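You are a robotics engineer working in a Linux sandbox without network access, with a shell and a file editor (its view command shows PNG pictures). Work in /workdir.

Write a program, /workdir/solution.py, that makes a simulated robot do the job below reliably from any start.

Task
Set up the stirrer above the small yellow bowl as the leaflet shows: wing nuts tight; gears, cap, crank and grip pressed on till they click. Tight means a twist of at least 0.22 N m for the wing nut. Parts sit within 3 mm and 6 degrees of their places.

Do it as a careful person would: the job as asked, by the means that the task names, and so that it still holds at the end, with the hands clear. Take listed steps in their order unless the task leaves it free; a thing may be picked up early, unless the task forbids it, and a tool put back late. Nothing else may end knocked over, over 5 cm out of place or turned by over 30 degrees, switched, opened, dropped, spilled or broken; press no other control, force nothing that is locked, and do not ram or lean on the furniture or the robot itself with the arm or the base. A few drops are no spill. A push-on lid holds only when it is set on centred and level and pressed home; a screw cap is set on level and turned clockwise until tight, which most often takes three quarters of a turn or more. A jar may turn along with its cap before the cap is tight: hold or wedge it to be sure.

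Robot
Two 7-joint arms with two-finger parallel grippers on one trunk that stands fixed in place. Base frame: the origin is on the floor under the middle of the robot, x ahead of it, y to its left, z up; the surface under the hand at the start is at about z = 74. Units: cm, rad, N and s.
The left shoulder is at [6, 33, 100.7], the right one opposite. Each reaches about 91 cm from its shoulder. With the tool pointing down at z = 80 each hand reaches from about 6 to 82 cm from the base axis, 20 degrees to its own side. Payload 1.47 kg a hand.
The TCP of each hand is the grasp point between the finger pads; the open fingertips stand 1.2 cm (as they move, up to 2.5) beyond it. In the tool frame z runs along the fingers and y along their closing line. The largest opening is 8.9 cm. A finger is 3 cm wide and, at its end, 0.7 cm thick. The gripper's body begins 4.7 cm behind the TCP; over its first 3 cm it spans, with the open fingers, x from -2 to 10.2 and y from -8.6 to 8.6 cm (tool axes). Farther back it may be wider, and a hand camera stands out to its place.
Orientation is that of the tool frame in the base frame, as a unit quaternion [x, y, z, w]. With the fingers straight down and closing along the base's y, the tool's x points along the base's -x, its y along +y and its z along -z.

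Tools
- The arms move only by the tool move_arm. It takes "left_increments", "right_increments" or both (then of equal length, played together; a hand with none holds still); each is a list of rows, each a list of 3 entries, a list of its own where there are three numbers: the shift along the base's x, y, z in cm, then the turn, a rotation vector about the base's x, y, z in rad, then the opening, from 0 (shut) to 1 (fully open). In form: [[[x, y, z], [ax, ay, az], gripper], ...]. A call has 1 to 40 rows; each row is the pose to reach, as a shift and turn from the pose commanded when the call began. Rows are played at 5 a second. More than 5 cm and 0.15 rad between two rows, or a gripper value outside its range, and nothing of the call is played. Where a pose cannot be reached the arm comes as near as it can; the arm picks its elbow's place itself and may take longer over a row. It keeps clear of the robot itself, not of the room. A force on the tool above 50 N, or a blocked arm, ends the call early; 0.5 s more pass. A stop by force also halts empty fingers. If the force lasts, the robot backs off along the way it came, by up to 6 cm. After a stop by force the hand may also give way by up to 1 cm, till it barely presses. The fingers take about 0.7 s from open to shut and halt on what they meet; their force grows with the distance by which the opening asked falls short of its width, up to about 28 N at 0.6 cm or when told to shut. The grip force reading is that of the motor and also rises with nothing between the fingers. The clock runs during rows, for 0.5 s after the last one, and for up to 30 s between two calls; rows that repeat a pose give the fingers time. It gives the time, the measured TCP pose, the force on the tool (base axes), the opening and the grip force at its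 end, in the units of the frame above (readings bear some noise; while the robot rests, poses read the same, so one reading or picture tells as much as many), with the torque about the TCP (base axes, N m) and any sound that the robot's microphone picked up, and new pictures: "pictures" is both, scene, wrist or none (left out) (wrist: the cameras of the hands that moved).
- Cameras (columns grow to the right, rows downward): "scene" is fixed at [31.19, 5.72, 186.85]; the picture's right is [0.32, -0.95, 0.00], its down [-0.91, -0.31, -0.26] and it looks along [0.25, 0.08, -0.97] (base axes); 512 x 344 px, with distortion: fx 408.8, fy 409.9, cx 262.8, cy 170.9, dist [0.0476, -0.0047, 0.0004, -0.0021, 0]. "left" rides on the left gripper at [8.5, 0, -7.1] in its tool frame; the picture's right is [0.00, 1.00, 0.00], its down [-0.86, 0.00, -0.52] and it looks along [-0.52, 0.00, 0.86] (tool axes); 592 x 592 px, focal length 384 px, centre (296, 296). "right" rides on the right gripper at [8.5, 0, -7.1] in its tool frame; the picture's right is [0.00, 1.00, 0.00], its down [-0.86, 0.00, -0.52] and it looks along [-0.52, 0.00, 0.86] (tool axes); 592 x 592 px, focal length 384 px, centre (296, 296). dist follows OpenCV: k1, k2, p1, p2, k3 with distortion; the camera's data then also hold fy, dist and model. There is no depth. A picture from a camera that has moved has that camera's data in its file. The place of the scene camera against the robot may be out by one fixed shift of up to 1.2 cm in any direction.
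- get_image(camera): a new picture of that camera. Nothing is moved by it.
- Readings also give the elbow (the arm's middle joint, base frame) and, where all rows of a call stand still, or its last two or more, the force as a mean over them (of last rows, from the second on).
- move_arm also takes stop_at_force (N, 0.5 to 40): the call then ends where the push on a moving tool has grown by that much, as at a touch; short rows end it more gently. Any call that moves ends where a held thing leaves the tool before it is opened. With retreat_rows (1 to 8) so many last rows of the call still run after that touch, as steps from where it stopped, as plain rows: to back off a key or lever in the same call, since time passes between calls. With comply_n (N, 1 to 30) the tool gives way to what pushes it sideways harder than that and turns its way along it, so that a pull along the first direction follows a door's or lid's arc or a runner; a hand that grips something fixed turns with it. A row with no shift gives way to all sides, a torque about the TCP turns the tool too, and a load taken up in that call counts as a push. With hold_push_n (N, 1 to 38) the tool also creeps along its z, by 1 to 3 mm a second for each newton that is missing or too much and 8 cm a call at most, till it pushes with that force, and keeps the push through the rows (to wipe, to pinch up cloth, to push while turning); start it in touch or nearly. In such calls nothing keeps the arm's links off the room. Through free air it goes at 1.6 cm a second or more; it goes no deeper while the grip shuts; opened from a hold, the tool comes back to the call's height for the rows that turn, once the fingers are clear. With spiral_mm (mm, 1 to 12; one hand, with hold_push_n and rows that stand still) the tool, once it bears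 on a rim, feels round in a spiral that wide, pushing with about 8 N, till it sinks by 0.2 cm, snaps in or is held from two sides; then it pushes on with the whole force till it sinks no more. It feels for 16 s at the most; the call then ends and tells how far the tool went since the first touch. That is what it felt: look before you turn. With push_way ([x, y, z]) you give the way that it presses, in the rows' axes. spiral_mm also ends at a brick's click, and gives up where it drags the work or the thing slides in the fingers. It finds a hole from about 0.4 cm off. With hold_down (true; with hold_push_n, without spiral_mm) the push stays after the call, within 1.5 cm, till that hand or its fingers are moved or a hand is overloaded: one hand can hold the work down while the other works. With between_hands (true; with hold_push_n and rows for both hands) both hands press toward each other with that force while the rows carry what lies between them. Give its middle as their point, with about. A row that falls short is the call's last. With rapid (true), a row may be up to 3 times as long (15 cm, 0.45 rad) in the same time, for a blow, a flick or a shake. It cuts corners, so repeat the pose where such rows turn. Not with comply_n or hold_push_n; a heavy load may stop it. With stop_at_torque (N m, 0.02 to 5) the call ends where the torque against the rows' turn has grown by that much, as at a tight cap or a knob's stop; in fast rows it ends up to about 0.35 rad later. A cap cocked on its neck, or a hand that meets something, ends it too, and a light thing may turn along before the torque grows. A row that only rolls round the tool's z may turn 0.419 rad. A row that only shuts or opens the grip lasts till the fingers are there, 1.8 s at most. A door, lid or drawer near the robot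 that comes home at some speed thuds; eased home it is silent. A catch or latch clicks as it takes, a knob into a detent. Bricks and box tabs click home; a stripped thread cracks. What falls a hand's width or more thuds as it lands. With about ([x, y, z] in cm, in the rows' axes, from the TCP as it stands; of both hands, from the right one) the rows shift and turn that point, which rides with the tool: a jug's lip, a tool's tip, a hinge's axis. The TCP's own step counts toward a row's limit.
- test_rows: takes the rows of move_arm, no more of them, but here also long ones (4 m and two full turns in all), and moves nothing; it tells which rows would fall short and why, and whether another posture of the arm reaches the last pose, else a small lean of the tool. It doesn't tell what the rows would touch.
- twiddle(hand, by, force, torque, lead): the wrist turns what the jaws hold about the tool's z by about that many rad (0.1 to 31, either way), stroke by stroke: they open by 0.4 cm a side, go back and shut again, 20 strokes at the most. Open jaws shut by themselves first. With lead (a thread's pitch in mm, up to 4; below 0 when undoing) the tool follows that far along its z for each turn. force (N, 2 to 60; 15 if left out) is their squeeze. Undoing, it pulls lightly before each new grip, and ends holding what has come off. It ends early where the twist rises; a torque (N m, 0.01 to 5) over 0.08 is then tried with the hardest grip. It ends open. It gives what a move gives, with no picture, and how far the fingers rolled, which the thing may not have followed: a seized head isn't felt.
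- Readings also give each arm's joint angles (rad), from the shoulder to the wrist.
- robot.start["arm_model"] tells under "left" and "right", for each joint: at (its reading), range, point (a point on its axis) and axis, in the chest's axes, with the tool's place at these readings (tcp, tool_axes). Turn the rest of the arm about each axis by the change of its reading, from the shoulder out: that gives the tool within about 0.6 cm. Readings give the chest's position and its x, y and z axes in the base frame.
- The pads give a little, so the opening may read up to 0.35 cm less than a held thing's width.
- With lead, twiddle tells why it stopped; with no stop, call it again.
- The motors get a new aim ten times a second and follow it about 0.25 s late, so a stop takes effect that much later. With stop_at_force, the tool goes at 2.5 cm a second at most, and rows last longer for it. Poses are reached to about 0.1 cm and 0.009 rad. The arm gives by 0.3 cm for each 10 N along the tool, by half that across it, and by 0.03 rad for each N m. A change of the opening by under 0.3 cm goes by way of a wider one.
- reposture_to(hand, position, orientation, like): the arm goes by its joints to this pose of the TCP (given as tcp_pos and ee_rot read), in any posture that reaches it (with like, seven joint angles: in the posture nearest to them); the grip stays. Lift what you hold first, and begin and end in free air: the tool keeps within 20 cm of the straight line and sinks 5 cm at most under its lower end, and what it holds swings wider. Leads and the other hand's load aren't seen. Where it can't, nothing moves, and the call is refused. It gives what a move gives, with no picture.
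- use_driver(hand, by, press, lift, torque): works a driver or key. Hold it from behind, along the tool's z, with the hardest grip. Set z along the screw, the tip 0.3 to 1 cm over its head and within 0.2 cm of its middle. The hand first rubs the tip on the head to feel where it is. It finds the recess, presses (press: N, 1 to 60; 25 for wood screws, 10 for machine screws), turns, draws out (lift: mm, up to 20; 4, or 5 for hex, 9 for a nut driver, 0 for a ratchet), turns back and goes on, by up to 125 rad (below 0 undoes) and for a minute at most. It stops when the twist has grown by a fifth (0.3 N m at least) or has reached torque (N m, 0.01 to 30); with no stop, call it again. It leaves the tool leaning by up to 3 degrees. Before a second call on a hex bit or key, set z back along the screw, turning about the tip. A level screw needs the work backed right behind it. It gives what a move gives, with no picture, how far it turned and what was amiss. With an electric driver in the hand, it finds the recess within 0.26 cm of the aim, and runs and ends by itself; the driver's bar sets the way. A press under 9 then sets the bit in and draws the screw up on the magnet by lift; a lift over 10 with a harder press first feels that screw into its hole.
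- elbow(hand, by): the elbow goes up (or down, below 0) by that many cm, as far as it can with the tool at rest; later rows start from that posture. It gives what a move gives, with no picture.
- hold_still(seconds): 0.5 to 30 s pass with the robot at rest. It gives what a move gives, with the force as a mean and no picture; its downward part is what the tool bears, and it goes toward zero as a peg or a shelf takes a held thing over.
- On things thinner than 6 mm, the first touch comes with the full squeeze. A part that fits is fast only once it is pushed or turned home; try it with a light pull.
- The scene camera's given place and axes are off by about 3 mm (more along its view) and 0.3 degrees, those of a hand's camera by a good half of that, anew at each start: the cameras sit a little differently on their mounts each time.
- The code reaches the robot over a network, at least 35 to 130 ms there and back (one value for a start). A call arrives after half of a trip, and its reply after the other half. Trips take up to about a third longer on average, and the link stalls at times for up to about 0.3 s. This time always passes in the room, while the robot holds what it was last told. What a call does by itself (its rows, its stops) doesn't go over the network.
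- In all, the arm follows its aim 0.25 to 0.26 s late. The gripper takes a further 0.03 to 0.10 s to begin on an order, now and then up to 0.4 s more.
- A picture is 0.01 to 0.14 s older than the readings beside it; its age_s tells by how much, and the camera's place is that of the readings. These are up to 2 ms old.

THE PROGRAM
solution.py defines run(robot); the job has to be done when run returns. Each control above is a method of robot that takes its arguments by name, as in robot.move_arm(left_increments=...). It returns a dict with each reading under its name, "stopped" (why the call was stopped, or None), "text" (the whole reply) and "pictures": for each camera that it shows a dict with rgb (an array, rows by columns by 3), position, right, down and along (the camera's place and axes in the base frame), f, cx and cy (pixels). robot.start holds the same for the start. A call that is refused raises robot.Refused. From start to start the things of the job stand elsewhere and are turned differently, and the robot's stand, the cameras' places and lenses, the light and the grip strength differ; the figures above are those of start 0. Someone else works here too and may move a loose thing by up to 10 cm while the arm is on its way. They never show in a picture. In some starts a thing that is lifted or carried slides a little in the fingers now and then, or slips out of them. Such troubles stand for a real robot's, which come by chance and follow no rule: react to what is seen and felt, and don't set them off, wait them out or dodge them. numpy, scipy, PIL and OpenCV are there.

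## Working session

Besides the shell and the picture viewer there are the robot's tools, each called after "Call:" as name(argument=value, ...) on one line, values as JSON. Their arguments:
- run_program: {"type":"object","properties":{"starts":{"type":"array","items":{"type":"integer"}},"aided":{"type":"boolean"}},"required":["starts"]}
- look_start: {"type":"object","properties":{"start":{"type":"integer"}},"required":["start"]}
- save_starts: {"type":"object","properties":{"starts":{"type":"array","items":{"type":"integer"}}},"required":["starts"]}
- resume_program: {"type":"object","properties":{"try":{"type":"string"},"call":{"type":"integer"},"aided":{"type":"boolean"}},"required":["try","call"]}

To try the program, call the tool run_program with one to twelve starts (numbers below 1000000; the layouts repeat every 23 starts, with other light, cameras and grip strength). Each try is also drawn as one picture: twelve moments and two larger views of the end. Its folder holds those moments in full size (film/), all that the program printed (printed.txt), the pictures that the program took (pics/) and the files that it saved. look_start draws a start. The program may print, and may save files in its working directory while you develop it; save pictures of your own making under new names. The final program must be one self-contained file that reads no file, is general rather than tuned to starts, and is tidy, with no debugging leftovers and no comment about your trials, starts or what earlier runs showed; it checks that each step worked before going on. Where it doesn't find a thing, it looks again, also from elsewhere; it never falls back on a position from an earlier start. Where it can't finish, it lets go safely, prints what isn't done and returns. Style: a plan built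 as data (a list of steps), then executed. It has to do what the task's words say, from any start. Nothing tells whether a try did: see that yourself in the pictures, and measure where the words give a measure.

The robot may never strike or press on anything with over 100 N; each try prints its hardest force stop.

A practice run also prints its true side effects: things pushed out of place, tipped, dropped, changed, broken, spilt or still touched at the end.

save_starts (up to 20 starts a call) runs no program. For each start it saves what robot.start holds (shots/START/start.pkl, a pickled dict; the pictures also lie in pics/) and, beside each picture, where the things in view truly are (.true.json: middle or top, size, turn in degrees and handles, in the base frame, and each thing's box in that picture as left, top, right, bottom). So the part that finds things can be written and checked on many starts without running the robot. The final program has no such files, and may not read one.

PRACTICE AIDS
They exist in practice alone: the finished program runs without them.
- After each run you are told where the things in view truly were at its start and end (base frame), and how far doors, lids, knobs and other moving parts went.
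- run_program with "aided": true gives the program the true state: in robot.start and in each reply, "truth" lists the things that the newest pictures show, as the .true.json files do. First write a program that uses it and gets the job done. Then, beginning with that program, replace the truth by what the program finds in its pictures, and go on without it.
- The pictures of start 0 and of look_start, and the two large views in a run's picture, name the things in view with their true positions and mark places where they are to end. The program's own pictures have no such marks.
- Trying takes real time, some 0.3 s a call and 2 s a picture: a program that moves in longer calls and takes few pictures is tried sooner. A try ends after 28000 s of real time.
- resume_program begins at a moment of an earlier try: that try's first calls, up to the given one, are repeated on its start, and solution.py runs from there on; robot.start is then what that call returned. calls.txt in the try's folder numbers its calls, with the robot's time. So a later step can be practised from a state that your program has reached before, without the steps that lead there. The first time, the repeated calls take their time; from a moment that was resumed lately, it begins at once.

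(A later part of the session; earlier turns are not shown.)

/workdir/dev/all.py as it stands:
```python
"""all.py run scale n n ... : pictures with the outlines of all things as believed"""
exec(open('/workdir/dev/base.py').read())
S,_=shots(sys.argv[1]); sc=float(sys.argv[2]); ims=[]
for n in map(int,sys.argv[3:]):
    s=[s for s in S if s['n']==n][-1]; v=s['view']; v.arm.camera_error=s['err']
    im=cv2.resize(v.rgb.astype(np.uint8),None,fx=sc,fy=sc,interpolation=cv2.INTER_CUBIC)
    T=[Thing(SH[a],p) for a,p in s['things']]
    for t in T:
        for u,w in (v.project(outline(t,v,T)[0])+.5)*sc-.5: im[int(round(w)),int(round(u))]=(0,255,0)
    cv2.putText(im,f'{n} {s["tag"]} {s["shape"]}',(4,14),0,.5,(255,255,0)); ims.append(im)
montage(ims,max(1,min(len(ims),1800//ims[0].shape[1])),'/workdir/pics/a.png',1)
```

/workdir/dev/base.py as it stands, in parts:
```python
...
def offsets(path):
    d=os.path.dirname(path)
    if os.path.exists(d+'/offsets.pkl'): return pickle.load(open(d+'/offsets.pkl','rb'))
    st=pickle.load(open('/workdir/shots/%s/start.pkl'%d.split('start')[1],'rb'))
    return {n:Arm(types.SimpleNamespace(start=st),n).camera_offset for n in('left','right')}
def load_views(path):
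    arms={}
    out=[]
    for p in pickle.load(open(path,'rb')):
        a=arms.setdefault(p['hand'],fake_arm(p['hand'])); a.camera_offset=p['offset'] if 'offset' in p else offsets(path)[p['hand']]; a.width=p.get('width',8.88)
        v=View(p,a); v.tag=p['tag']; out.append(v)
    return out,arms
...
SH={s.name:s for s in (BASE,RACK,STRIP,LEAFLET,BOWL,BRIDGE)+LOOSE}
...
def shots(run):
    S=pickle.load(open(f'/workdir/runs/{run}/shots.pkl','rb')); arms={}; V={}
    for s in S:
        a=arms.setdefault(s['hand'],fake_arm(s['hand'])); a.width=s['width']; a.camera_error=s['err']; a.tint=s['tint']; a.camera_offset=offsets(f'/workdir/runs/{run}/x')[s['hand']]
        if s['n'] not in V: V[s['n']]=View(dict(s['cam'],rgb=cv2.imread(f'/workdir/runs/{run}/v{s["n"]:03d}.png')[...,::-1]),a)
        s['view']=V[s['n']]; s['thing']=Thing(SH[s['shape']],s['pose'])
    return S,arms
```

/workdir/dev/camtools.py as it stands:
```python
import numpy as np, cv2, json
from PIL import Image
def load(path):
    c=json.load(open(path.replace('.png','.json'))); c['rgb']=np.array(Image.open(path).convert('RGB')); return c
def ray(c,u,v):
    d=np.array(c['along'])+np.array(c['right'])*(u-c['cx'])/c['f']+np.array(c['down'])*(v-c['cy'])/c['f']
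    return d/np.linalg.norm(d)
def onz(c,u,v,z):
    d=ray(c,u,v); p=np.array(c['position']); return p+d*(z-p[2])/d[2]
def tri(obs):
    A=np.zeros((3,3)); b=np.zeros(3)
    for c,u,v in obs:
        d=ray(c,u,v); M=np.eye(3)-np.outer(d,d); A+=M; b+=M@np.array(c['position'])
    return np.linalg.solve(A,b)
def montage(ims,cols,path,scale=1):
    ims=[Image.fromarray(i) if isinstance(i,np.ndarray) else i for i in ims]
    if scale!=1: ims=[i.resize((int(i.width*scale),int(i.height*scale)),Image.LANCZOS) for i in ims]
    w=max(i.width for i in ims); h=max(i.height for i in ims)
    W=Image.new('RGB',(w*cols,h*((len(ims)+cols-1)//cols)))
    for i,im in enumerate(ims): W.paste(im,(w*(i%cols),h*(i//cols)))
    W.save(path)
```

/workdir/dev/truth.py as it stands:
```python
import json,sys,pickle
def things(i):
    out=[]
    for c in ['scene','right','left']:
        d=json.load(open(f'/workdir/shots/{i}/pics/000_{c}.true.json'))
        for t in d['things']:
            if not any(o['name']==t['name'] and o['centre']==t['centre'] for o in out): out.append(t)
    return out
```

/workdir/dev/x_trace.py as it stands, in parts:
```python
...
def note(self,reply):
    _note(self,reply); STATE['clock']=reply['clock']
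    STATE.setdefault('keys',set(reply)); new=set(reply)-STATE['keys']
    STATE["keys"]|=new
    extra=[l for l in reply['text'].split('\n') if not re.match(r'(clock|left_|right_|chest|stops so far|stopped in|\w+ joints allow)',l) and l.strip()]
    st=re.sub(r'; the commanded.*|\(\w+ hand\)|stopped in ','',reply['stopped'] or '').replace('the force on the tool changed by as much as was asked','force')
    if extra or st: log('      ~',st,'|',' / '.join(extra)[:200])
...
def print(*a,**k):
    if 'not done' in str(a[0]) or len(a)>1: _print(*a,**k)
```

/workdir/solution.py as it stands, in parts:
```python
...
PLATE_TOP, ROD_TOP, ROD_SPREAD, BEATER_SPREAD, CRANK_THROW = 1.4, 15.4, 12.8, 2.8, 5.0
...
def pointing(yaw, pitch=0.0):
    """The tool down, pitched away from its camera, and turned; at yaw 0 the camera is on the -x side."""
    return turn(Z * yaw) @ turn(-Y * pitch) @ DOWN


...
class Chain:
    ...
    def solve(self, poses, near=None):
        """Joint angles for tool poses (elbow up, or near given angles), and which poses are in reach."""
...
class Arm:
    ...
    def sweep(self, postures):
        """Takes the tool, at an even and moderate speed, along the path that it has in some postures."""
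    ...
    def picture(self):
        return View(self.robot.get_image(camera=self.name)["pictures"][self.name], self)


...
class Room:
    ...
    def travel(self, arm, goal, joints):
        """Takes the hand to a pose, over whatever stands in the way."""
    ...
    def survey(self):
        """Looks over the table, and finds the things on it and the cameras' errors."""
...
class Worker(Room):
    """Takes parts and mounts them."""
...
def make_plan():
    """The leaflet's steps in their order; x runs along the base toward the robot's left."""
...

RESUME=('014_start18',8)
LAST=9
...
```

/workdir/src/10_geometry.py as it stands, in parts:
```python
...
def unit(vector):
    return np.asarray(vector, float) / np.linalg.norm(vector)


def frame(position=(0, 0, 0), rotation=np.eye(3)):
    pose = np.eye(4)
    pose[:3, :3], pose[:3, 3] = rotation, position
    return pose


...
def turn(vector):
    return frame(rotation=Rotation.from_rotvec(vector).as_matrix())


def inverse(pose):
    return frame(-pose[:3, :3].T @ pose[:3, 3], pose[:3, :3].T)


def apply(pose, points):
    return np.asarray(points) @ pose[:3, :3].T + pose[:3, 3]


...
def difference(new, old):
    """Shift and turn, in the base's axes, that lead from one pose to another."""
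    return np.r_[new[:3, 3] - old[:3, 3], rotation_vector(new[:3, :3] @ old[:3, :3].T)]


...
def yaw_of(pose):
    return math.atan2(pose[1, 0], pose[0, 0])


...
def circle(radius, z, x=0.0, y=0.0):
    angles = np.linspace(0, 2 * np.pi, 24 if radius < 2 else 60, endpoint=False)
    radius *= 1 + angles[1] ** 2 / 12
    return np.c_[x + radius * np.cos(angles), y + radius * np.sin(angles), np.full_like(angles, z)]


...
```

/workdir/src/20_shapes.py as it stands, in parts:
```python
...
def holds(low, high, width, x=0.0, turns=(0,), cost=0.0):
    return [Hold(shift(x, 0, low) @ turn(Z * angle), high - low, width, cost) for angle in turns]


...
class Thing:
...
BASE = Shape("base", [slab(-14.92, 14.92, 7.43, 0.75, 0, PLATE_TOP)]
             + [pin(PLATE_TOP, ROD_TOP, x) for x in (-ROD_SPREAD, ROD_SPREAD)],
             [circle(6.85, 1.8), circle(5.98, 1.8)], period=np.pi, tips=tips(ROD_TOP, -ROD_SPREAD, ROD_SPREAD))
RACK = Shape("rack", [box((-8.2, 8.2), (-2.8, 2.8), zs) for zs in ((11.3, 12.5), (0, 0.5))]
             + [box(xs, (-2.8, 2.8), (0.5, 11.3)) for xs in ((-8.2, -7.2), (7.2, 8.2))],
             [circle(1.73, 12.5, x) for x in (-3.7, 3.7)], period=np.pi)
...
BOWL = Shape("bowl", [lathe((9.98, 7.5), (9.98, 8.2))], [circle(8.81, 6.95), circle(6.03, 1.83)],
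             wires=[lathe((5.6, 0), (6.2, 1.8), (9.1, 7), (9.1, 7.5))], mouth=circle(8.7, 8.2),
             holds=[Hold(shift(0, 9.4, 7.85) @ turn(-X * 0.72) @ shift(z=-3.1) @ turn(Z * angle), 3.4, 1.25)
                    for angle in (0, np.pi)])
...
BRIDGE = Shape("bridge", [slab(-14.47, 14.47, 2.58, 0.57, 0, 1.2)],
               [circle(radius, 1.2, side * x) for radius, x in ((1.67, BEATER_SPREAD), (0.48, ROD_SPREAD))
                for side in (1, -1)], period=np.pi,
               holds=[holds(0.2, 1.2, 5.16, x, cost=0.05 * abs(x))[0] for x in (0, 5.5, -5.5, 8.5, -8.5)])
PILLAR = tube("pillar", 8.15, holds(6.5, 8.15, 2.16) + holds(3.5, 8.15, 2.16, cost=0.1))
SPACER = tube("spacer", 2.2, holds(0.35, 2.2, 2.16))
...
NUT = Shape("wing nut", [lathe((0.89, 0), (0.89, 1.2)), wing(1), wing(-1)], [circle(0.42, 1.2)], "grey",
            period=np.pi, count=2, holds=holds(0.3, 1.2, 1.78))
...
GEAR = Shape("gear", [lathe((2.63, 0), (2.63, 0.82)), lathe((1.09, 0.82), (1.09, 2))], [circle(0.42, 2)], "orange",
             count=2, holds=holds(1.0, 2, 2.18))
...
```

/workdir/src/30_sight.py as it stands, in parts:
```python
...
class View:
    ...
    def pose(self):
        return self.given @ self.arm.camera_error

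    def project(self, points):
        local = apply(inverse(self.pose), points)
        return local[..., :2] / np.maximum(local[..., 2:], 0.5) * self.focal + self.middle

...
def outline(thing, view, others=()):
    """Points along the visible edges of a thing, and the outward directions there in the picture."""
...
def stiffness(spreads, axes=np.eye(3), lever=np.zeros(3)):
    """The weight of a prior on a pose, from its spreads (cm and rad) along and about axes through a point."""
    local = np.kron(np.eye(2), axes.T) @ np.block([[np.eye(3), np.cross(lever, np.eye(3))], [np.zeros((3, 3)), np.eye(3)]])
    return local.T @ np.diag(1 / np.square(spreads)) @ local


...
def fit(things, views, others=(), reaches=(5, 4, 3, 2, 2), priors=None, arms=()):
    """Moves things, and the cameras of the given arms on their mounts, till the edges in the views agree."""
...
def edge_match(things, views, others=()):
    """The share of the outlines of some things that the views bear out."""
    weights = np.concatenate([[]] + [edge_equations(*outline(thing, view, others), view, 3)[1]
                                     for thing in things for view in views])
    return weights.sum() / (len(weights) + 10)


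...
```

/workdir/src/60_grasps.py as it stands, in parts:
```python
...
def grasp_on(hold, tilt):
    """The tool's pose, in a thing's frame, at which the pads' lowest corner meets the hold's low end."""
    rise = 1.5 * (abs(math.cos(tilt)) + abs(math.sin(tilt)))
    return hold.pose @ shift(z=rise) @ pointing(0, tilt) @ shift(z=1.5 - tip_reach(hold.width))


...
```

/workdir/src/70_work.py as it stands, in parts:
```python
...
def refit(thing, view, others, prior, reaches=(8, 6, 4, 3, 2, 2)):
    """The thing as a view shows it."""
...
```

View /workdir/pics/a.png

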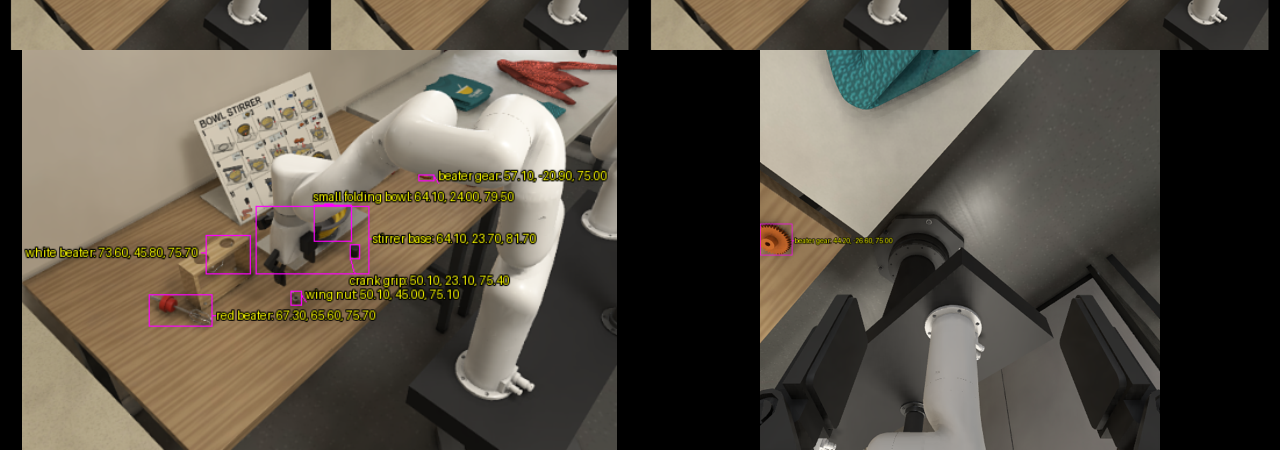

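```bash
cd /workdir; export OMP_NUM_THREADS=1 OPENBLAS_NUM_THREADS=1; cat > /tmp/a.py <<'E'
exec(open('/workdir/dev/base.py').read())
from truth import things
for i in (4,7,8,15,16,18,19,20,22):
    o=offsets(f'/workdir/runs/014_start{i}/x'); S,_=shots(f'014_start{i}')
    T=S[0]['things']; tr=things(i); D=[]
    for n,p in T:
        sh=SH[n]
        if sh in (PILLAR,SPACER,GEAR,NUT,BOWL,BASE,BRIDGE):
            c=p[:3,3]; t=min(tr,key=lambda t:np.linalg.norm(np.array(t['centre'][:2])-c[:2])); d=c[:2]-t['centre'][:2]
            if np.linalg.norm(d)<1: D.append(d)
    print(i,o['left'].round(2),o['right'].round(2),'belief-truth',np.mean(D,0).round(2),np.std(D,0).round(2),'base z %.2f'%T[0][1][2,3])
S,_=shots('016_start18')
for s in S[:14]:
    if s['tag']=='held': print(s['n'],apply(s['pose'],Z*1.1).round(2))
E
python /tmp/a.py; grep 'T wing' runs/016_start18/log.txt | head -8
```

```text
4 [0.08 0.09 0.04] [-0.11  0.1  -0.04] belief-truth [ 0.02 -0.03] [0.02 0.02] base z 74.01
7 [-0.04 -0.07 -0.01] [ 0.09  0.05 -0.02] belief-truth [0.01 0.02] [0.05 0.03] base z 74.00
8 [-0.01 -0.13  0.  ] [ 0.06  0.04 -0.01] belief-truth [-0.04  0.02] [0.03 0.03] base z 74.01
15 [-0.09  0.04  0.04] [-0.01 -0.07 -0.  ] belief-truth [0.01 0.04] [0.03 0.03] base z 74.00
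16 [-0.02 -0.12  0.01] [0.06 0.02 0.01] belief-truth [ 0.01 -0.05] [0.03 0.04] base z 73.97
18 [ 0.06 -0.11  0.  ] [ 0.01  0.11 -0.02] belief-truth [0.   0.02] [0.03 0.03] base z 74.03
19 [-0.06  0.05 -0.01] [-0.01 -0.09 -0.01] belief-truth [ 0.06 -0.01] [0.04 0.03] base z 73.98
20 [-0.12 -0.01 -0.  ] [ 0.   -0.1  -0.03] belief-truth [-0.04  0.04] [0.1  0.06] base z 74.01
22 [0.06 0.06 0.02] [-0.07  0.08 -0.03] belief-truth [-0.03  0.  ] [0.03 0.05] base z 74.00
3 [64.03 36.54 95.32]
4 [64.15 36.29 94.67]
5 [50.05 53.91 79.57]
8 [64.01 36.2  94.91]
9 [50.07 54.12 79.65]
12 [64.11 35.85 94.29]
13 [49.95 54.07 79.54]
  366       T wing nut [64.1, 36.5, 95.3] -60.0 0
  387       T wing nut [64.2, 36.2, 94.7] -46.0 0
  390       T wing nut [65.2, 21.7, 94.1] -60.0 18
  394       T wing nut [62.3, 23.0, 94.2] 30.0 29
  399       T wing nut [50.1, 53.9, 79.5] 0.0 0
  418       T wing nut [64.1, 36.2, 94.9] 0.0 0
  420       T wing nut [66.7, 24.0, 94.0] 0.0 18
  424       T wing nut [64.2, 21.9, 94.1] 90.0 29
```

```bash
cd /workdir; export OMP_NUM_THREADS=1 OPENBLAS_NUM_THREADS=1; grep -E 'mounted (bridge|pillar|bowl)|sunk bridge' runs/014_start16/log.txt | cut -c1-100; python dev/m9.py 014_start16 39 42 43 | grep -vE ' [0-9] 0.00' | sed -E 's/np.float64//g; s/\[\(.*//' | cut -c1-150; python dev/all.py 014_start16 1.5 42 43
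```

```text
  126    mounted bowl d[-0.08 -0.17 0.02][0.1 -0.1 0.0] edge 0.71 #8
  169    mounted pillar d[0.05 0.02 -0.00][-0.0 -0.1 0.0] edge 0.80 col 0.80 #12
  207    mounted pillar d[-0.05 -0.02 0.01][0.0 -0.1 0.0] edge 0.79 col 0.85 #16
  395    sunk bridge d[0.05 -0.17 2.59][-0.0 -0.0 -0.1] w 5.20 F[-0.5 0.5 0.3] T[0.06 0.02 0.09] j7 
  400    sunk bridge d[0.05 0.07 2.37][0.2 -0.0 0.0] w 5.20 F[-0.1 3.9 -0.5] T[0.00 -0.01 0.02] j7 -
  401    sunk bridge d[0.08 0.07 1.20][0.1 -0.1 0.1] w 5.20 F[-2.3 3.0 0.0] T[-0.15 0.05 -0.09] j7 -
  406    sunk bridge d[0.08 0.07 1.20][0.1 -0.1 0.1] w 5.20 F[-0.1 2.8 0.7] T[0.04 0.02 0.01] j7 -1.
  410    sunk bridge d[0.03 0.07 1.20][0.1 -0.1 0.1] w 5.20 F[-0.2 0.1 0.8] T[-0.20 0.01 -0.06] j7 -
  415    sunk bridge d[0.04 0.10 0.87][0.1 -0.1 -0.1] w 5.20 F[1.6 2.2 -2.0] T[-0.04 -0.07 -0.04] j7
  416    sunk bridge d[0.02 0.07 0.28][-0.0 -0.0 0.1] w 5.20 F[0.3 1.9 -1.7] T[-0.03 0.01 -0.03] j7 
  421    sunk bridge d[0.04 0.07 0.02][0.1 -0.0 0.1] w 5.20 F[-0.3 4.4 0.0] T[0.04 0.00 -0.02] j7 -1
  425    mounted bridge d[0.02 -0.03 0.04][-0.0 -0.1 -0.0] edge 0.86 #37
39 anchor ['base', 'bridge', 'pillar', 'rim clamp', 'pillar', 'spacer', 'rim clamp', 'bowl', 'spacer'] [51.644 27.073 73.975] 89.03701193062585
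  flat 0.00 [-0.3 -0.3  0.   0.   0.   0. ] 
  free 0.00 [-0.3 -0.3  0.   0.   0.   0. ] 
42 carrier ['base', 'bridge', 'pillar', 'rim clamp', 'pillar', 'spacer', 'rim clamp', 'bowl', 'spacer'] [51.644 27.073 73.975] 89.03701193062585
  flat 0.27 [ 0.017 -0.063  0.     0.001 -0.001 -0.106] 
  free 0.60 [-0.015  0.378  0.496  0.132 -0.153 -0.129] 
    base 103 0.27 0.46 [ 0.009 -0.248  0.     0.    -0.001 -0.141]
    bridge 146 0.29 0.58 [-0.07  -0.177  0.    -0.001  0.     0.007]
    rim clamp 24 0.37 0.65 [ 0.021  0.05  -0.    -0.    -0.    -0.185]
    pillar 17 0.51 0.59 [ 0.018  0.174 -0.    -0.    -0.     0.   ]
    bowl 122 0.40 0.36 [-0.091  0.009  0.    -0.    -0.     0.   ]
43 carrier ['base', 'bridge', 'pillar', 'rim clamp', 'pillar', 'spacer', 'rim clamp', 'bowl', 'spacer', 'wing nut'] [51.665 27.066 73.975] 89.03661044
  flat 0.20 [-0.169  0.115 -0.    -0.     0.    -0.722] 
  free 0.30 [ 0.441 -0.102  0.429 -1.95  -1.278 -0.625] 
    base 33 0.05 0.27 [ 0.325 -0.037  0.     0.    -0.     0.397]
    bridge 173 0.15 0.39 [0.057 0.229 0.    0.    0.    0.309]
    bowl 75 0.09 0.51 [-0.114  0.444  0.    -0.    -0.     0.   ]
    wing nut 82 0.13 0.16 [ 0.06   0.07  -0.     0.    -0.    -0.703]
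```

View /workdir/pics/a.png

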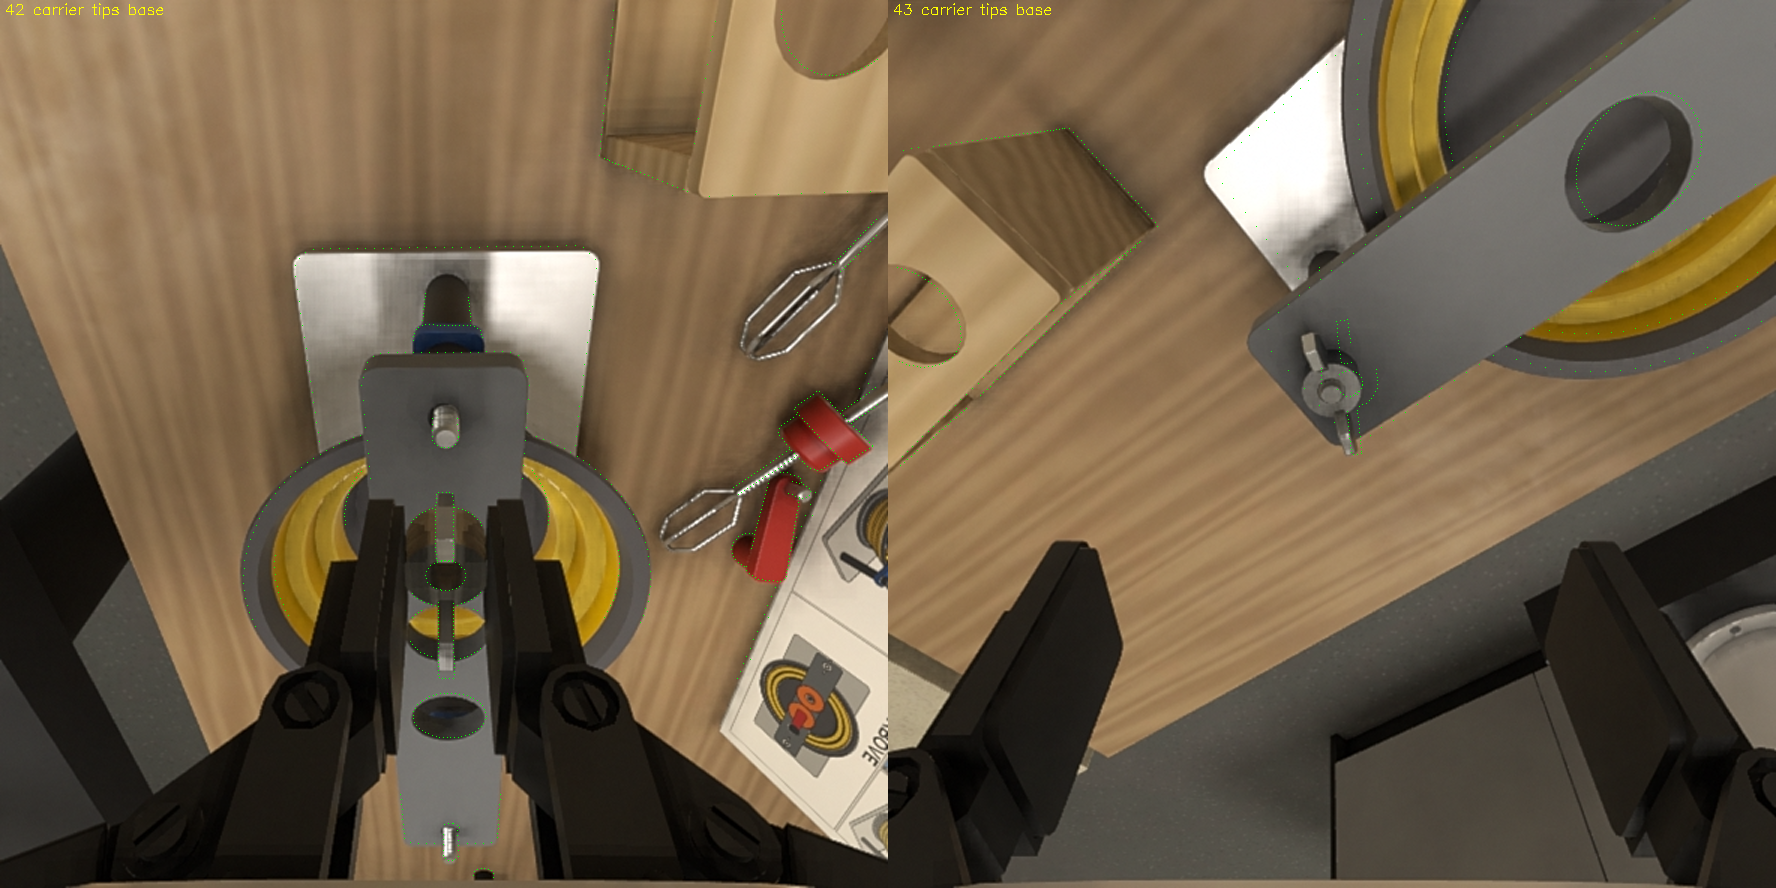

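```bash
cd /workdir; export OMP_NUM_THREADS=1 OPENBLAS_NUM_THREADS=1; cat > /tmp/a.py <<'E'
exec(open('/workdir/dev/base.py').read())
for run,ns in (('014_start16',(37,42)),('014_start18',(35,38)),('014_start8',(36,39)),('014_start19',(48,))):
  S,_=shots(run)
  for n in ns:
    s=[s for s in S if s['n']==n][-1]; v=s['view']; v.arm.camera_error=s['err']
    T=[Thing(SH[a],p) for a,p in s['things']]; out=''
    for t in T:
        if len(outline(t,v,T)[0])>60 and t.shape in(BASE,BOWL,BRIDGE,RACK):
            R=[]; O=[x for x in T if x is not t]; ray=unit(v.pose[:3,3]-t.heart); ray/=ray[2]
            for dz in (-.3,0,.3,.6):
                r=refit(Thing(t.shape,frame(ray*dz)@t.pose),v,O,stiffness((0.5,0.5,0.5,0.001,0.001,0.02)),(7,5,3,2,2)); R.append((edge_match([r],[v],O),r))
            m,r=max(R,key=lambda x:x[0])
            out+=' | %s %.2f %.2f %s'%(t.shape.name,edge_match([t],[v],T),m,difference(r.pose,t.pose)[:3].round(2))
    print(run[4:],n,out)
    if n==42:
        im=cv2.resize(v.rgb.astype(np.uint8),None,fx=3.5,fy=3.5,interpolation=cv2.INTER_CUBIC)
        for t in T:
            for u,w in (v.project(outline(t,v,T)[0])+.5)*3.5-.5: cv2.circle(im,(int(round(u)),int(round(w))),1,(0,255,0),-1)
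        cv2.imwrite('/workdir/pics/a.png',im[540:2060,520:1560,::-1])
E
python /tmp/a.py
```

```text
start16 37  | base 0.47 0.65 [ 0.08 -0.03  0.11] | bridge 0.78 0.85 [-0.   -0.    0.04] | rack 0.32 0.68 [ 0.33  0.84 -0.63] | bowl 0.62 0.66 [-0.01  0.03  0.05]
start16 42  | base 0.27 0.53 [0.02 0.18 0.3 ] | bridge 0.29 0.76 [-0.06  0.04  0.17] | rack 0.22 0.54 [ 0.1  -0.1  -0.62] | bowl 0.40 0.59 [-0.07  0.13  0.24]
start18 35  | bridge 0.73 0.75 [-0.    0.02 -0.05] | rack 0.35 0.72 [-0.   0.3 -0.4] | bowl 0.62 0.68 [-0.    0.04 -0.01]
start18 38  | bridge 0.73 0.77 [0.02 0.01 0.09] | rack 0.35 0.69 [-0.03  0.2  -0.47] | bowl 0.21 0.68 [0.05 0.11 0.12]
start8 36  | base 0.45 0.63 [ 0.09  0.14 -0.05] | bridge 0.73 0.84 [-0.    0.01 -0.06] | rack 0.54 0.73 [ 0.19  0.89 -0.64] | bowl 0.67 0.70 [-0.02  0.03 -0.05]
start8 39  | bridge 0.48 0.85 [-0.12 -0.07 -0.17] | rack 0.27 0.69 [-0.01  0.23 -0.34] | bowl 0.34 0.54 [-0.07  0.02 -0.11]
start19 48  | bridge 0.58 0.80 [-0.06 -0.04 -0.05] | rack 0.24 0.63 [-0.08  0.16 -0.54] | bowl 0.48 0.56 [ 0.    0.02 -0.03]
```

View /workdir/pics/a.png

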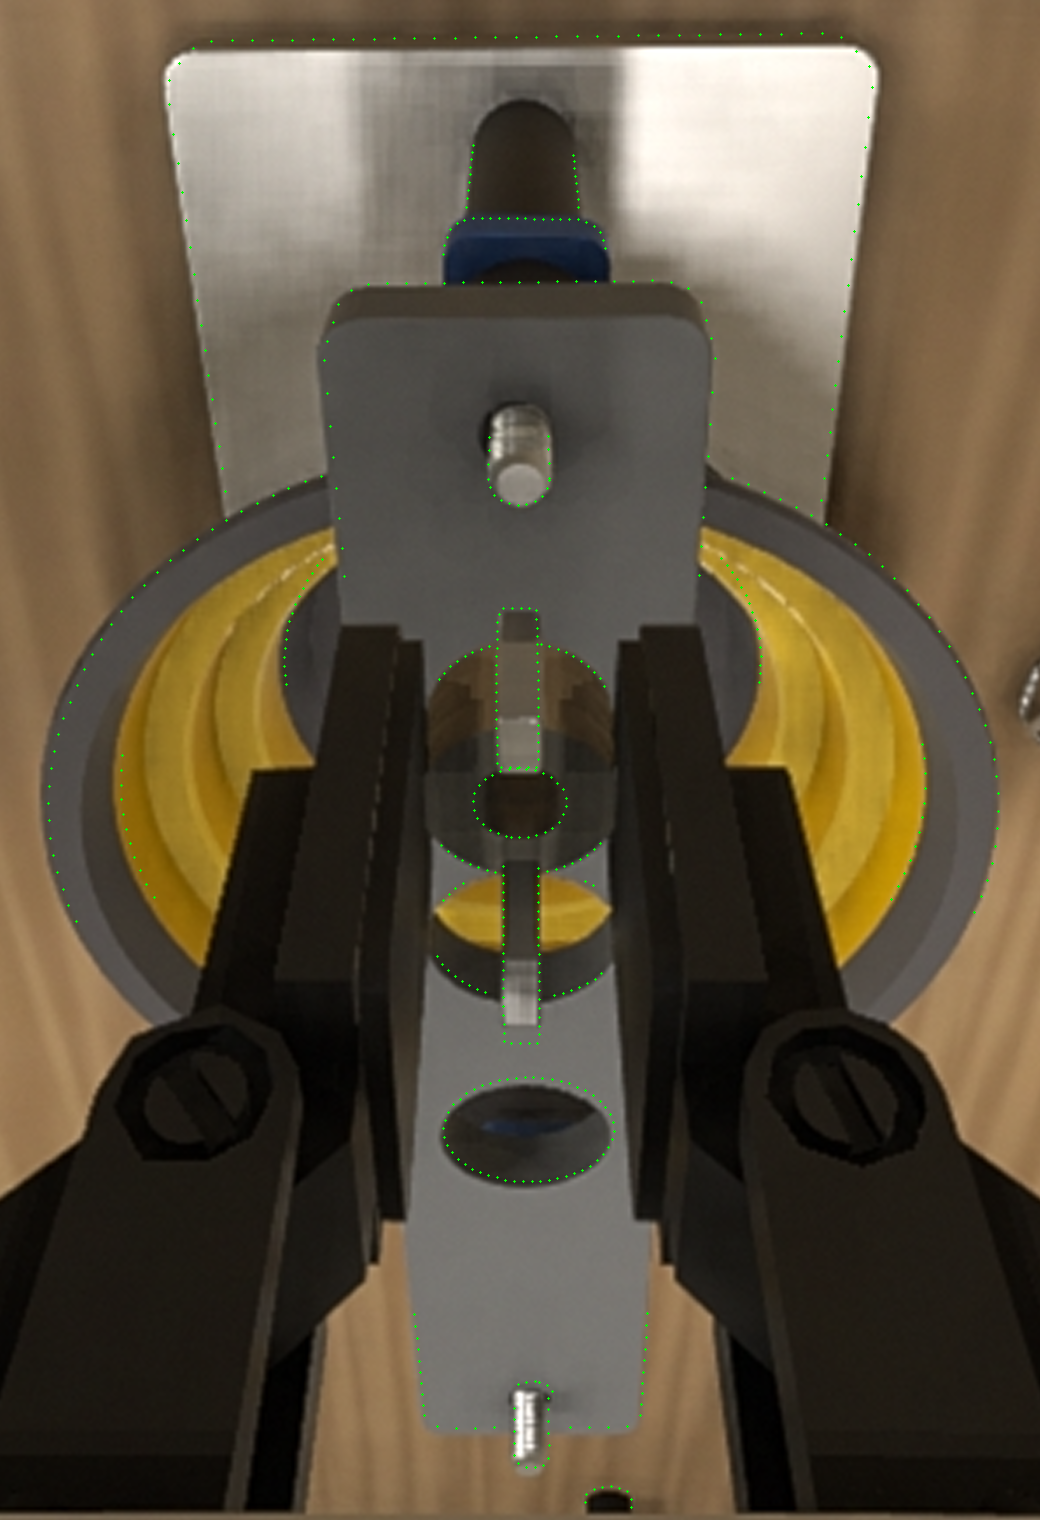

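```bash
cd /workdir; { cat src/*.py; echo RESUME=None; cat dev/x_trace.py; cat <<'E'
def run(robot):
    w=Worker(robot,make_plan()); w.survey(); a=w.left; V=[]; base=w.base
    p=apply(base.pose,(ROD_SPREAD,0,23))
    for rep in range(2):
        for j7 in (-2.4,-1.6,-.8,0,.8,1.6,2.4)[::1-2*rep]:
            goal=frame(p)@pointing(np.pi+j7); j=a.chain.solve(goal)[0][0]
            if rep or j7==-2.4: w.travel(a,goal,j)
            else: a.sweep(np.linspace(a.joints,j,20))
            v=a.picture(); V.append(dict(v.raw,hand='left',tag='s',width=v.width,offset=a.camera_offset,pose=a.pose,joints=a.joints,clock=STATE['clock']))
        for k in range(4): a.note(robot.hold_still(seconds=30))
        v=a.picture(); V.append(dict(v.raw,hand='left',tag='s',width=v.width,offset=a.camera_offset,pose=a.pose,joints=a.joints,clock=STATE['clock']))
    pickle.dump(V,open('ring.pkl','wb')); pickle.dump((a.camera_error,[(t.shape.name,t.pose) for t in w.things]),open('ring2.pkl','wb'))
E
} > solution.py
```

```text
(no output)
```

Call:
run_program(starts=[16])

```text
start 16: the program ran to its end; ended at 325 s after 61 calls; force stops 0; side effects: none; picture: runs/017_start16/film.png
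truly, at the start (base frame, cm): stirrer base middle [51.6, 27.1, 81.7], turned 89.0 degrees; small folding bowl middle [47.7, 65.5, 78.1], turned -104.0 degrees; stirrer bridge middle [34.2, 26.7, 74.6], turned -91.0 degrees; red beater middle [70.8, 29.2, 75.7], turned 146.0 degrees; long pillar middle [47.4, -28.2, 78.1], turned -167.0 degrees; rim clamp middle [76.0, -6.0, 74.5], turned -9.0 degrees; short spacer middle [73.4, -14.6, 75.1], turned 46.0 degrees; white beater middle [71.9, 42.6, 75.7], turned 154.0 degrees; long pillar middle [68.9, 3.6, 78.1], turned -96.0 degrees; rim clamp middle [65.8, 15.0, 74.5], turned 11.0 degrees; short spacer middle [48.0, -5.4, 75.1], turned 150.0 degrees; wing nut middle [61.9, -24.1, 75.1], turned 136.0 degrees; wing nut middle [30.4, 1.1, 75.1], turned -93.0 degrees; beater gear middle [40.9, 1.1, 75.0], turned -40.0 degrees; beater gear middle [53.2, 3.5, 75.0], turned -124.0 degrees; spindle cap middle [69.5, -3.9, 74.7], turned -62.0 degrees
truly, at the end (base frame, cm): stirrer base middle [51.6, 27.1, 81.7], turned 89.0 degrees; small folding bowl middle [47.7, 65.5, 78.1], turned -104.0 degrees; stirrer bridge middle [34.2, 26.7, 74.6], turned -91.0 degrees; red beater middle [70.8, 29.2, 75.7], turned 146.0 degrees; long pillar middle [47.4, -28.2, 78.1], turned -167.0 degrees; short spacer middle [73.4, -14.6, 75.1], turned 46.0 degrees; white beater middle [71.9, 42.6, 75.7], turned 154.0 degrees; long pillar middle [68.9, 3.6, 78.1], turned -96.0 degrees; rim clamp middle [65.8, 15.0, 74.5], turned 11.0 degrees; short spacer middle [48.0, -5.4, 75.1], turned 150.0 degrees; wing nut middle [61.9, -24.1, 75.1], turned 136.0 degrees; wing nut middle [30.4, 1.1, 75.1], turned -93.0 degrees; beater gear middle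 [40.9, 1.1, 75.0], turned -40.0 degrees; beater gear middle [53.2, 3.5, 75.0], turned -124.0 degrees; stirrer crank middle [72.0, 24.8, 75.6], turned 82.0 degrees; crank grip middle [54.2, -25.1, 75.4], turned -131.0 degrees
```

```bash
cd /workdir; export OMP_NUM_THREADS=1 OPENBLAS_NUM_THREADS=1; cat > dev/m11.py <<'E'
exec(open('/workdir/dev/base.py').read())
run='/workdir/runs/017_start16/'
V,A=load_views(run+'ring.pkl'); raw=pickle.load(open(run+'ring.pkl','rb')); err,T=pickle.load(open(run+'ring2.pkl','rb')); A['left'].camera_error=err
T=[Thing(SH[n],p) for n,p in T]; base=T[0]; print(base.pose[:3,3],np.degrees(yaw_of(base.pose)),difference(err,np.eye(4))*(1,1,1,57,57,57))
for v,r in zip(V,raw):
    t=refit(base,v,T,stiffness((.5,.5,.5,.0002,.0002,.02)),(7,5,3,2,2,2))
    tp=refit(Thing(BASE.tips,base.pose),v,T[1:],stiffness((.3,.3,.002,.0002,.0002,.002)),(7,5,3,2,2,2))
    print('%4.0f j7 %5.2f'%(r['clock'],r['joints'][6]),'%.2f %.2f'%(edge_match([base],[v],T),edge_match([t],[v],T[1:])),(difference(t.pose,base.pose)[[0,1,2,5]]*(1,1,1,57)).round(2),'tips',difference(tp.pose,base.pose)[:2].round(2),'cam-read',(difference(v.tool,r['pose'])*(1,1,1,57,57,57)).round(2))
E
python dev/m11.py
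```

```text
[51.647 27.086 73.984] 88.83037430373425 [-0.018 -0.04  -0.011 -0.112 -0.119 -0.026]
  53 j7 -2.55 0.53 0.65 [ 0.   -0.    0.14  0.11] tips [0.01 0.03] cam-read [-0.01 -0.04  0.01 -0.1  -0.01  0.01]
  55 j7 -1.75 0.55 0.70 [0.04 0.04 0.09 0.11] tips [0.02 0.08] cam-read [0.03 0.   0.03 0.01 0.01 0.04]
  58 j7 -0.95 0.54 0.67 [-0.02  0.03  0.11 -0.02] tips [-0.03  0.06] cam-read [-0.01 -0.01  0.01 -0.05 -0.03 -0.14]
  60 j7 -0.15 0.53 0.65 [-0.08  0.   -0.02  0.12] tips [-0.05  0.01] cam-read [ 0.03 -0.01  0.02 -0.03 -0.01 -0.05]
  63 j7  0.65 0.46 0.61 [-0.04  0.03  0.03  0.  ] tips [-0.06  0.01] cam-read [-0.01  0.01  0.01 -0.09  0.04 -0.07]
  65 j7  1.46 0.62 0.63 [0.   0.06 0.08 0.02] tips [0. 0.] cam-read [ 0.01  0.01  0.01 -0.07  0.04  0.01]
  68 j7  2.25 0.58 0.61 [-0.01  0.04  0.11  0.09] tips [ 0.01 -0.01] cam-read [-0.    0.    0.02 -0.1  -0.03 -0.01]
 190 j7  2.24 0.57 0.61 [-0.01  0.05  0.11  0.13] tips [ 0.01 -0.01] cam-read [-0.01 -0.    0.02 -0.11 -0.02 -0.05]
 191 j7  2.24 0.57 0.61 [-0.01  0.05  0.11  0.13] tips [ 0.01 -0.01] cam-read [-0.01 -0.    0.02 -0.1  -0.02 -0.05]
 193 j7  1.45 0.51 0.64 [-0.05  0.05  0.07 -0.16] tips [-0.01 -0.01] cam-read [ 0.    0.    0.01 -0.04 -0.01 -0.11]
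 195 j7  0.65 0.56 0.62 [0.01 0.03 0.06 0.09] tips [-0.02  0.02] cam-read [ 0.02  0.03  0.01 -0.03  0.03  0.02]
 197 j7 -0.15 0.51 0.65 [-0.06  0.04 -0.01  0.21] tips [-0.04  0.04] cam-read [ 0.01  0.01 -0.01 -0.08 -0.01 -0.02]
 198 j7 -0.95 0.51 0.68 [-0.03  0.04  0.09  0.07] tips [-0.06  0.06] cam-read [-0.01  0.01 -0.01 -0.05  0.01 -0.02]
 200 j7 -1.75 0.60 0.70 [0.01 0.04 0.08 0.02] tips [0.02 0.06] cam-read [ 0.04  0.01  0.   -0.08  0.11  0.07]
 202 j7 -2.56 0.49 0.65 [0.03 0.02 0.14 0.1 ] tips [0.03 0.04] cam-read [ 0.02  0.01  0.01 -0.15  0.05  0.01]
 325 j7 -2.55 0.51 0.66 [0.   0.02 0.15 0.03] tips [0.02 0.04] cam-read [ 0.01  0.01  0.01 -0.1  -0.05 -0.05]
```

```bash
cd /workdir; export OMP_NUM_THREADS=1 OPENBLAS_NUM_THREADS=1; cat > dev/m8.py <<'E'
exec(open('/workdir/dev/base.py').read())
for i in (4,7,8,15,16,18,19,20,22):
    run=f'014_start{i}'; S,_=shots(run); out=[]
    for s in S:
        if s['shape']=='bowl' and s['tag'] in('anchor','held') and len(out)<5:
            v=s['view']; v.arm.camera_error=s['err']; tool=s['tool']; pads=apply(tool,Z*0.0); best=None
            for a in np.arange(-0.6,0.61,0.1):
                t=Thing(BOWL,frame(pads)@turn(tool[:3,0]*a)@frame(-pads)@s['before'])
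                fit([t],[v],(),(20,14,10,6,4,3,2),[stiffness((1,1,1,.3,.3,.3),lever=pads-t.pose[:3,3])]); m=edge_match([t],[v])
                if not best or m>best[0]: best=m,t
            g=inverse(best[1].pose)@tool; r=unit(g[:3,3]*(1,1,0))
            out.append('%d%s m%.2f/%.2f w%.1f r%.1f z%.1f t%.2f s%.2f'%(s['n'],s['tag'][0],edge_match([s['thing']],[v]),best[0],s['width'],g[:3,3]@r,g[2,3],math.atan2(-g[:3,2]@r,-g[2,2]),g[2,0]))
    print(i,' | '.join(out))
g=grasp_on(BOWL.holds[0],0); print(g[:3,3])
E
python dev/m8.py; grep -h 'mounted bowl' runs/014_start*/log.txt | cut -c1-80
```

```text
4 2a m0.26/0.55 w1.2 r9.0 z7.6 t0.61 s0.00 | 4a m0.20/0.77 w1.0 r9.1 z7.3 t0.62 s-0.00 | 6a m0.23/0.56 w1.3 r9.0 z7.6 t0.61 s0.00 | 7h m0.27/0.48 w1.3 r9.0 z7.7 t0.60 s-0.00 | 10a m0.17/0.54 w1.2 r9.1 z7.3 t0.62 s-0.01
7 2a m0.36/0.75 w1.2 r9.1 z7.3 t0.63 s0.01 | 4a m0.23/0.79 w1.3 r9.2 z7.3 t0.62 s0.00 | 6a m0.20/0.68 w1.3 r9.0 z7.2 t0.63 s-0.02 | 8a m0.16/0.47 w1.2 r9.0 z7.7 t0.60 s-0.01 | 10a m0.23/0.77 w1.3 r9.1 z7.3 t0.62 s-0.01
8 2a m0.32/0.76 w1.0 r9.1 z7.4 t0.62 s0.01 | 4a m0.24/0.80 w1.3 r9.1 z7.3 t0.62 s0.00 | 6a m0.25/0.50 w1.3 r9.0 z7.6 t0.60 s0.00 | 7h m0.23/0.46 w1.3 r9.0 z7.7 t0.59 s0.01
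15 2a m0.32/0.78 w1.0 r9.1 z7.3 t0.62 s0.00 | 4a m0.45/0.79 w1.2 r9.0 z7.3 t0.63 s0.01 | 6a m0.23/0.54 w1.1 r9.0 z7.7 t0.61 s0.01 | 8a m0.25/0.76 w1.3 r9.1 z7.3 t0.63 s0.00 | 9h m0.35/0.74 w1.3 r9.1 z7.3 t0.63 s0.00
16 2a m0.20/0.73 w1.3 r8.9 z7.1 t0.63 s0.00 | 4a m0.18/0.75 w1.4 r9.1 z7.2 t0.63 s-0.00 | 6a m0.32/0.73 w1.2 r9.2 z7.5 t0.62 s0.01 | 7h m0.36/0.73 w1.2 r9.2 z7.4 t0.62 s0.01
18 2a m0.20/0.43 w1.1 r9.1 z7.8 t0.61 s-0.16 | 4a m0.39/0.73 w1.3 r9.0 z7.1 t0.64 s0.01 | 5h m0.40/0.73 w1.3 r9.1 z7.3 t0.63 s0.02
19 2a m0.22/0.75 w1.3 r9.1 z7.2 t0.63 s-0.00 | 4a m0.20/0.52 w1.0 r8.9 z7.5 t0.60 s-0.00 | 6a m0.17/0.44 w1.1 r8.9 z7.4 t0.61 s0.02 | 9a m0.32/0.73 w1.2 r9.1 z7.3 t0.63 s0.02 | 11a m0.17/0.74 w1.3 r9.0 z7.1 t0.63 s0.00
20 5a m0.23/0.75 w1.3 r9.1 z7.3 t0.63 s0.01 | 7a m0.23/0.49 w1.3 r9.1 z7.7 t0.61 s0.00 | 9a m0.22/0.58 w1.1 r9.0 z7.6 t0.61 s0.02 | 11a m0.19/0.78 w1.0 r9.0 z7.2 t0.62 s-0.00 | 12h m0.39/0.78 w1.0 r9.1 z7.2 t0.61 s0.00
22 2a m0.35/0.73 w1.2 r9.1 z7.3 t0.63 s0.00 | 4a m0.17/0.74 w1.3 r9.0 z7.2 t0.63 s-0.00 | 6a m0.18/0.54 w1.2 r9.0 z7.6 t0.61 s-0.00 | 8a m0.17/0.71 w1.1 r9.0 z7.2 t0.62 s-0.00 | 10a m0.35/0.75 w1.0 r9.1 z7.3 t0.62 s-0.00
[0.    9.003 7.398]
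  144    mounted bowl d[-0.07 -0.19 -0.02][-0.0 -0.1 -0.0] edge 0.73 #10
  126    mounted bowl d[-0.08 -0.17 0.02][0.1 -0.1 0.0] edge 0.71 #8
  107    mounted bowl d[0.00 0.18 -0.05][0.5 -0.1 -0.0] edge 0.56 #6
  221    mounted bowl d[-0.14 -0.08 0.00][0.1 -0.1 0.0] edge 0.73 #17
  184    mounted bowl d[-0.21 0.02 -0.12][1.4 -0.2 -0.0] edge 0.14 #13
  167    mounted bowl d[0.08 -0.21 0.01][0.0 -0.1 -0.0] edge 0.70 #12
  127    mounted bowl d[-0.13 -0.23 -0.01][-0.1 0.2 0.0] edge 0.62 #8
  164    mounted bowl d[-0.07 -0.20 -0.02][-0.3 0.3 0.0] edge 0.59 #12
  123    mounted bowl d[-0.09 -0.05 0.03][-0.1 -0.1 0.0] edge 0.70 #8
```

```bash
cd /workdir; for r in runs/01[134]_start*; do n=$(grep -c ' anchor ' $r/log.txt); echo "== ${r#runs/} anchors $n"; grep -B3 'slipped out' $r/log.txt | grep -E 'anchor|~|slipped' | sed -E 's/ +/ /g; s/d\[.*//; s/, or slid.*//' | cut -c1-100 | awk '{printf "%s; ", $0} /slipped out/{print ""}' | sed -E 's/the thing that.*left the tool[^;]*;/;/' | cut -c1-200; done
```

```text
== 011_start10 anchors 10
== 011_start7 anchors 1
 ~~~~~~~~~~~~~^^;  raise Trouble(f"the {self.held.shape.name} slipped out"); 
<run_path>.Trouble: the bowl slipped out; 
== 013_start11 anchors 12
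 304 anchor pillar ;  306 ~ row 6 : the held thing left the tool | stops so far: 1, the hardest at 50 N;  306 !! the pillar slipped out; 
 361 anchor pillar ;  363 ~ | stops so far: 1, the hardest at 50 N;  366 ~ stopped : the held thing left the tool | heard: thud / stops so far: 1, the hardest at 50 N /;  366 !! the pillar slipped out
== 013_start3 anchors 1
== 013_start4 anchors 15
 445 ~ stopped : the held thing left the tool | stopped (right hand): the held thing left the tool; ;  445 !! the bridge slipped out; 
 495 anchor bridge ;  499 ~ | heard: thud;  500 ~ stopped : the held thing left the tool | stopped (right hand): the held thing left the tool; ;  500 !! the bridge slipped out; 
 576 ~ row 3 : the held thing left the tool | ;  576 !! the bridge slipped out; 
== 013_start7 anchors 16
 282 anchor bridge ;  285 ~ row 6 : the held thing left the tool | ;  285 !! the bridge slipped out; 
 366 ~ row 4 : the held thing left the tool | ;  366 !! the bridge slipped out; 
 549 anchor bridge ;  555 ~ stopped : the held thing left the tool | heard: thud / stopped (left hand): the held thing le;  555 !! the bridge slipped out; 
== 014_start15 anchors 5
== 014_start16 anchors 15
== 014_start18 anchors 22
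== 014_start19 anchors 22
 840 ~ row 19 : the held thing left the tool | heard: thud;  840 !! the wing nut slipped out; 
== 014_start20 anchors 5
== 014_start22 anchors 16
== 014_start4 anchors 4
== 014_start7 anchors 15
 385 anchor spacer ;  389 ~ row 10 : the held thing left the tool | ;  389 !! the spacer slipped out; 
== 014_start8 anchors 12
```

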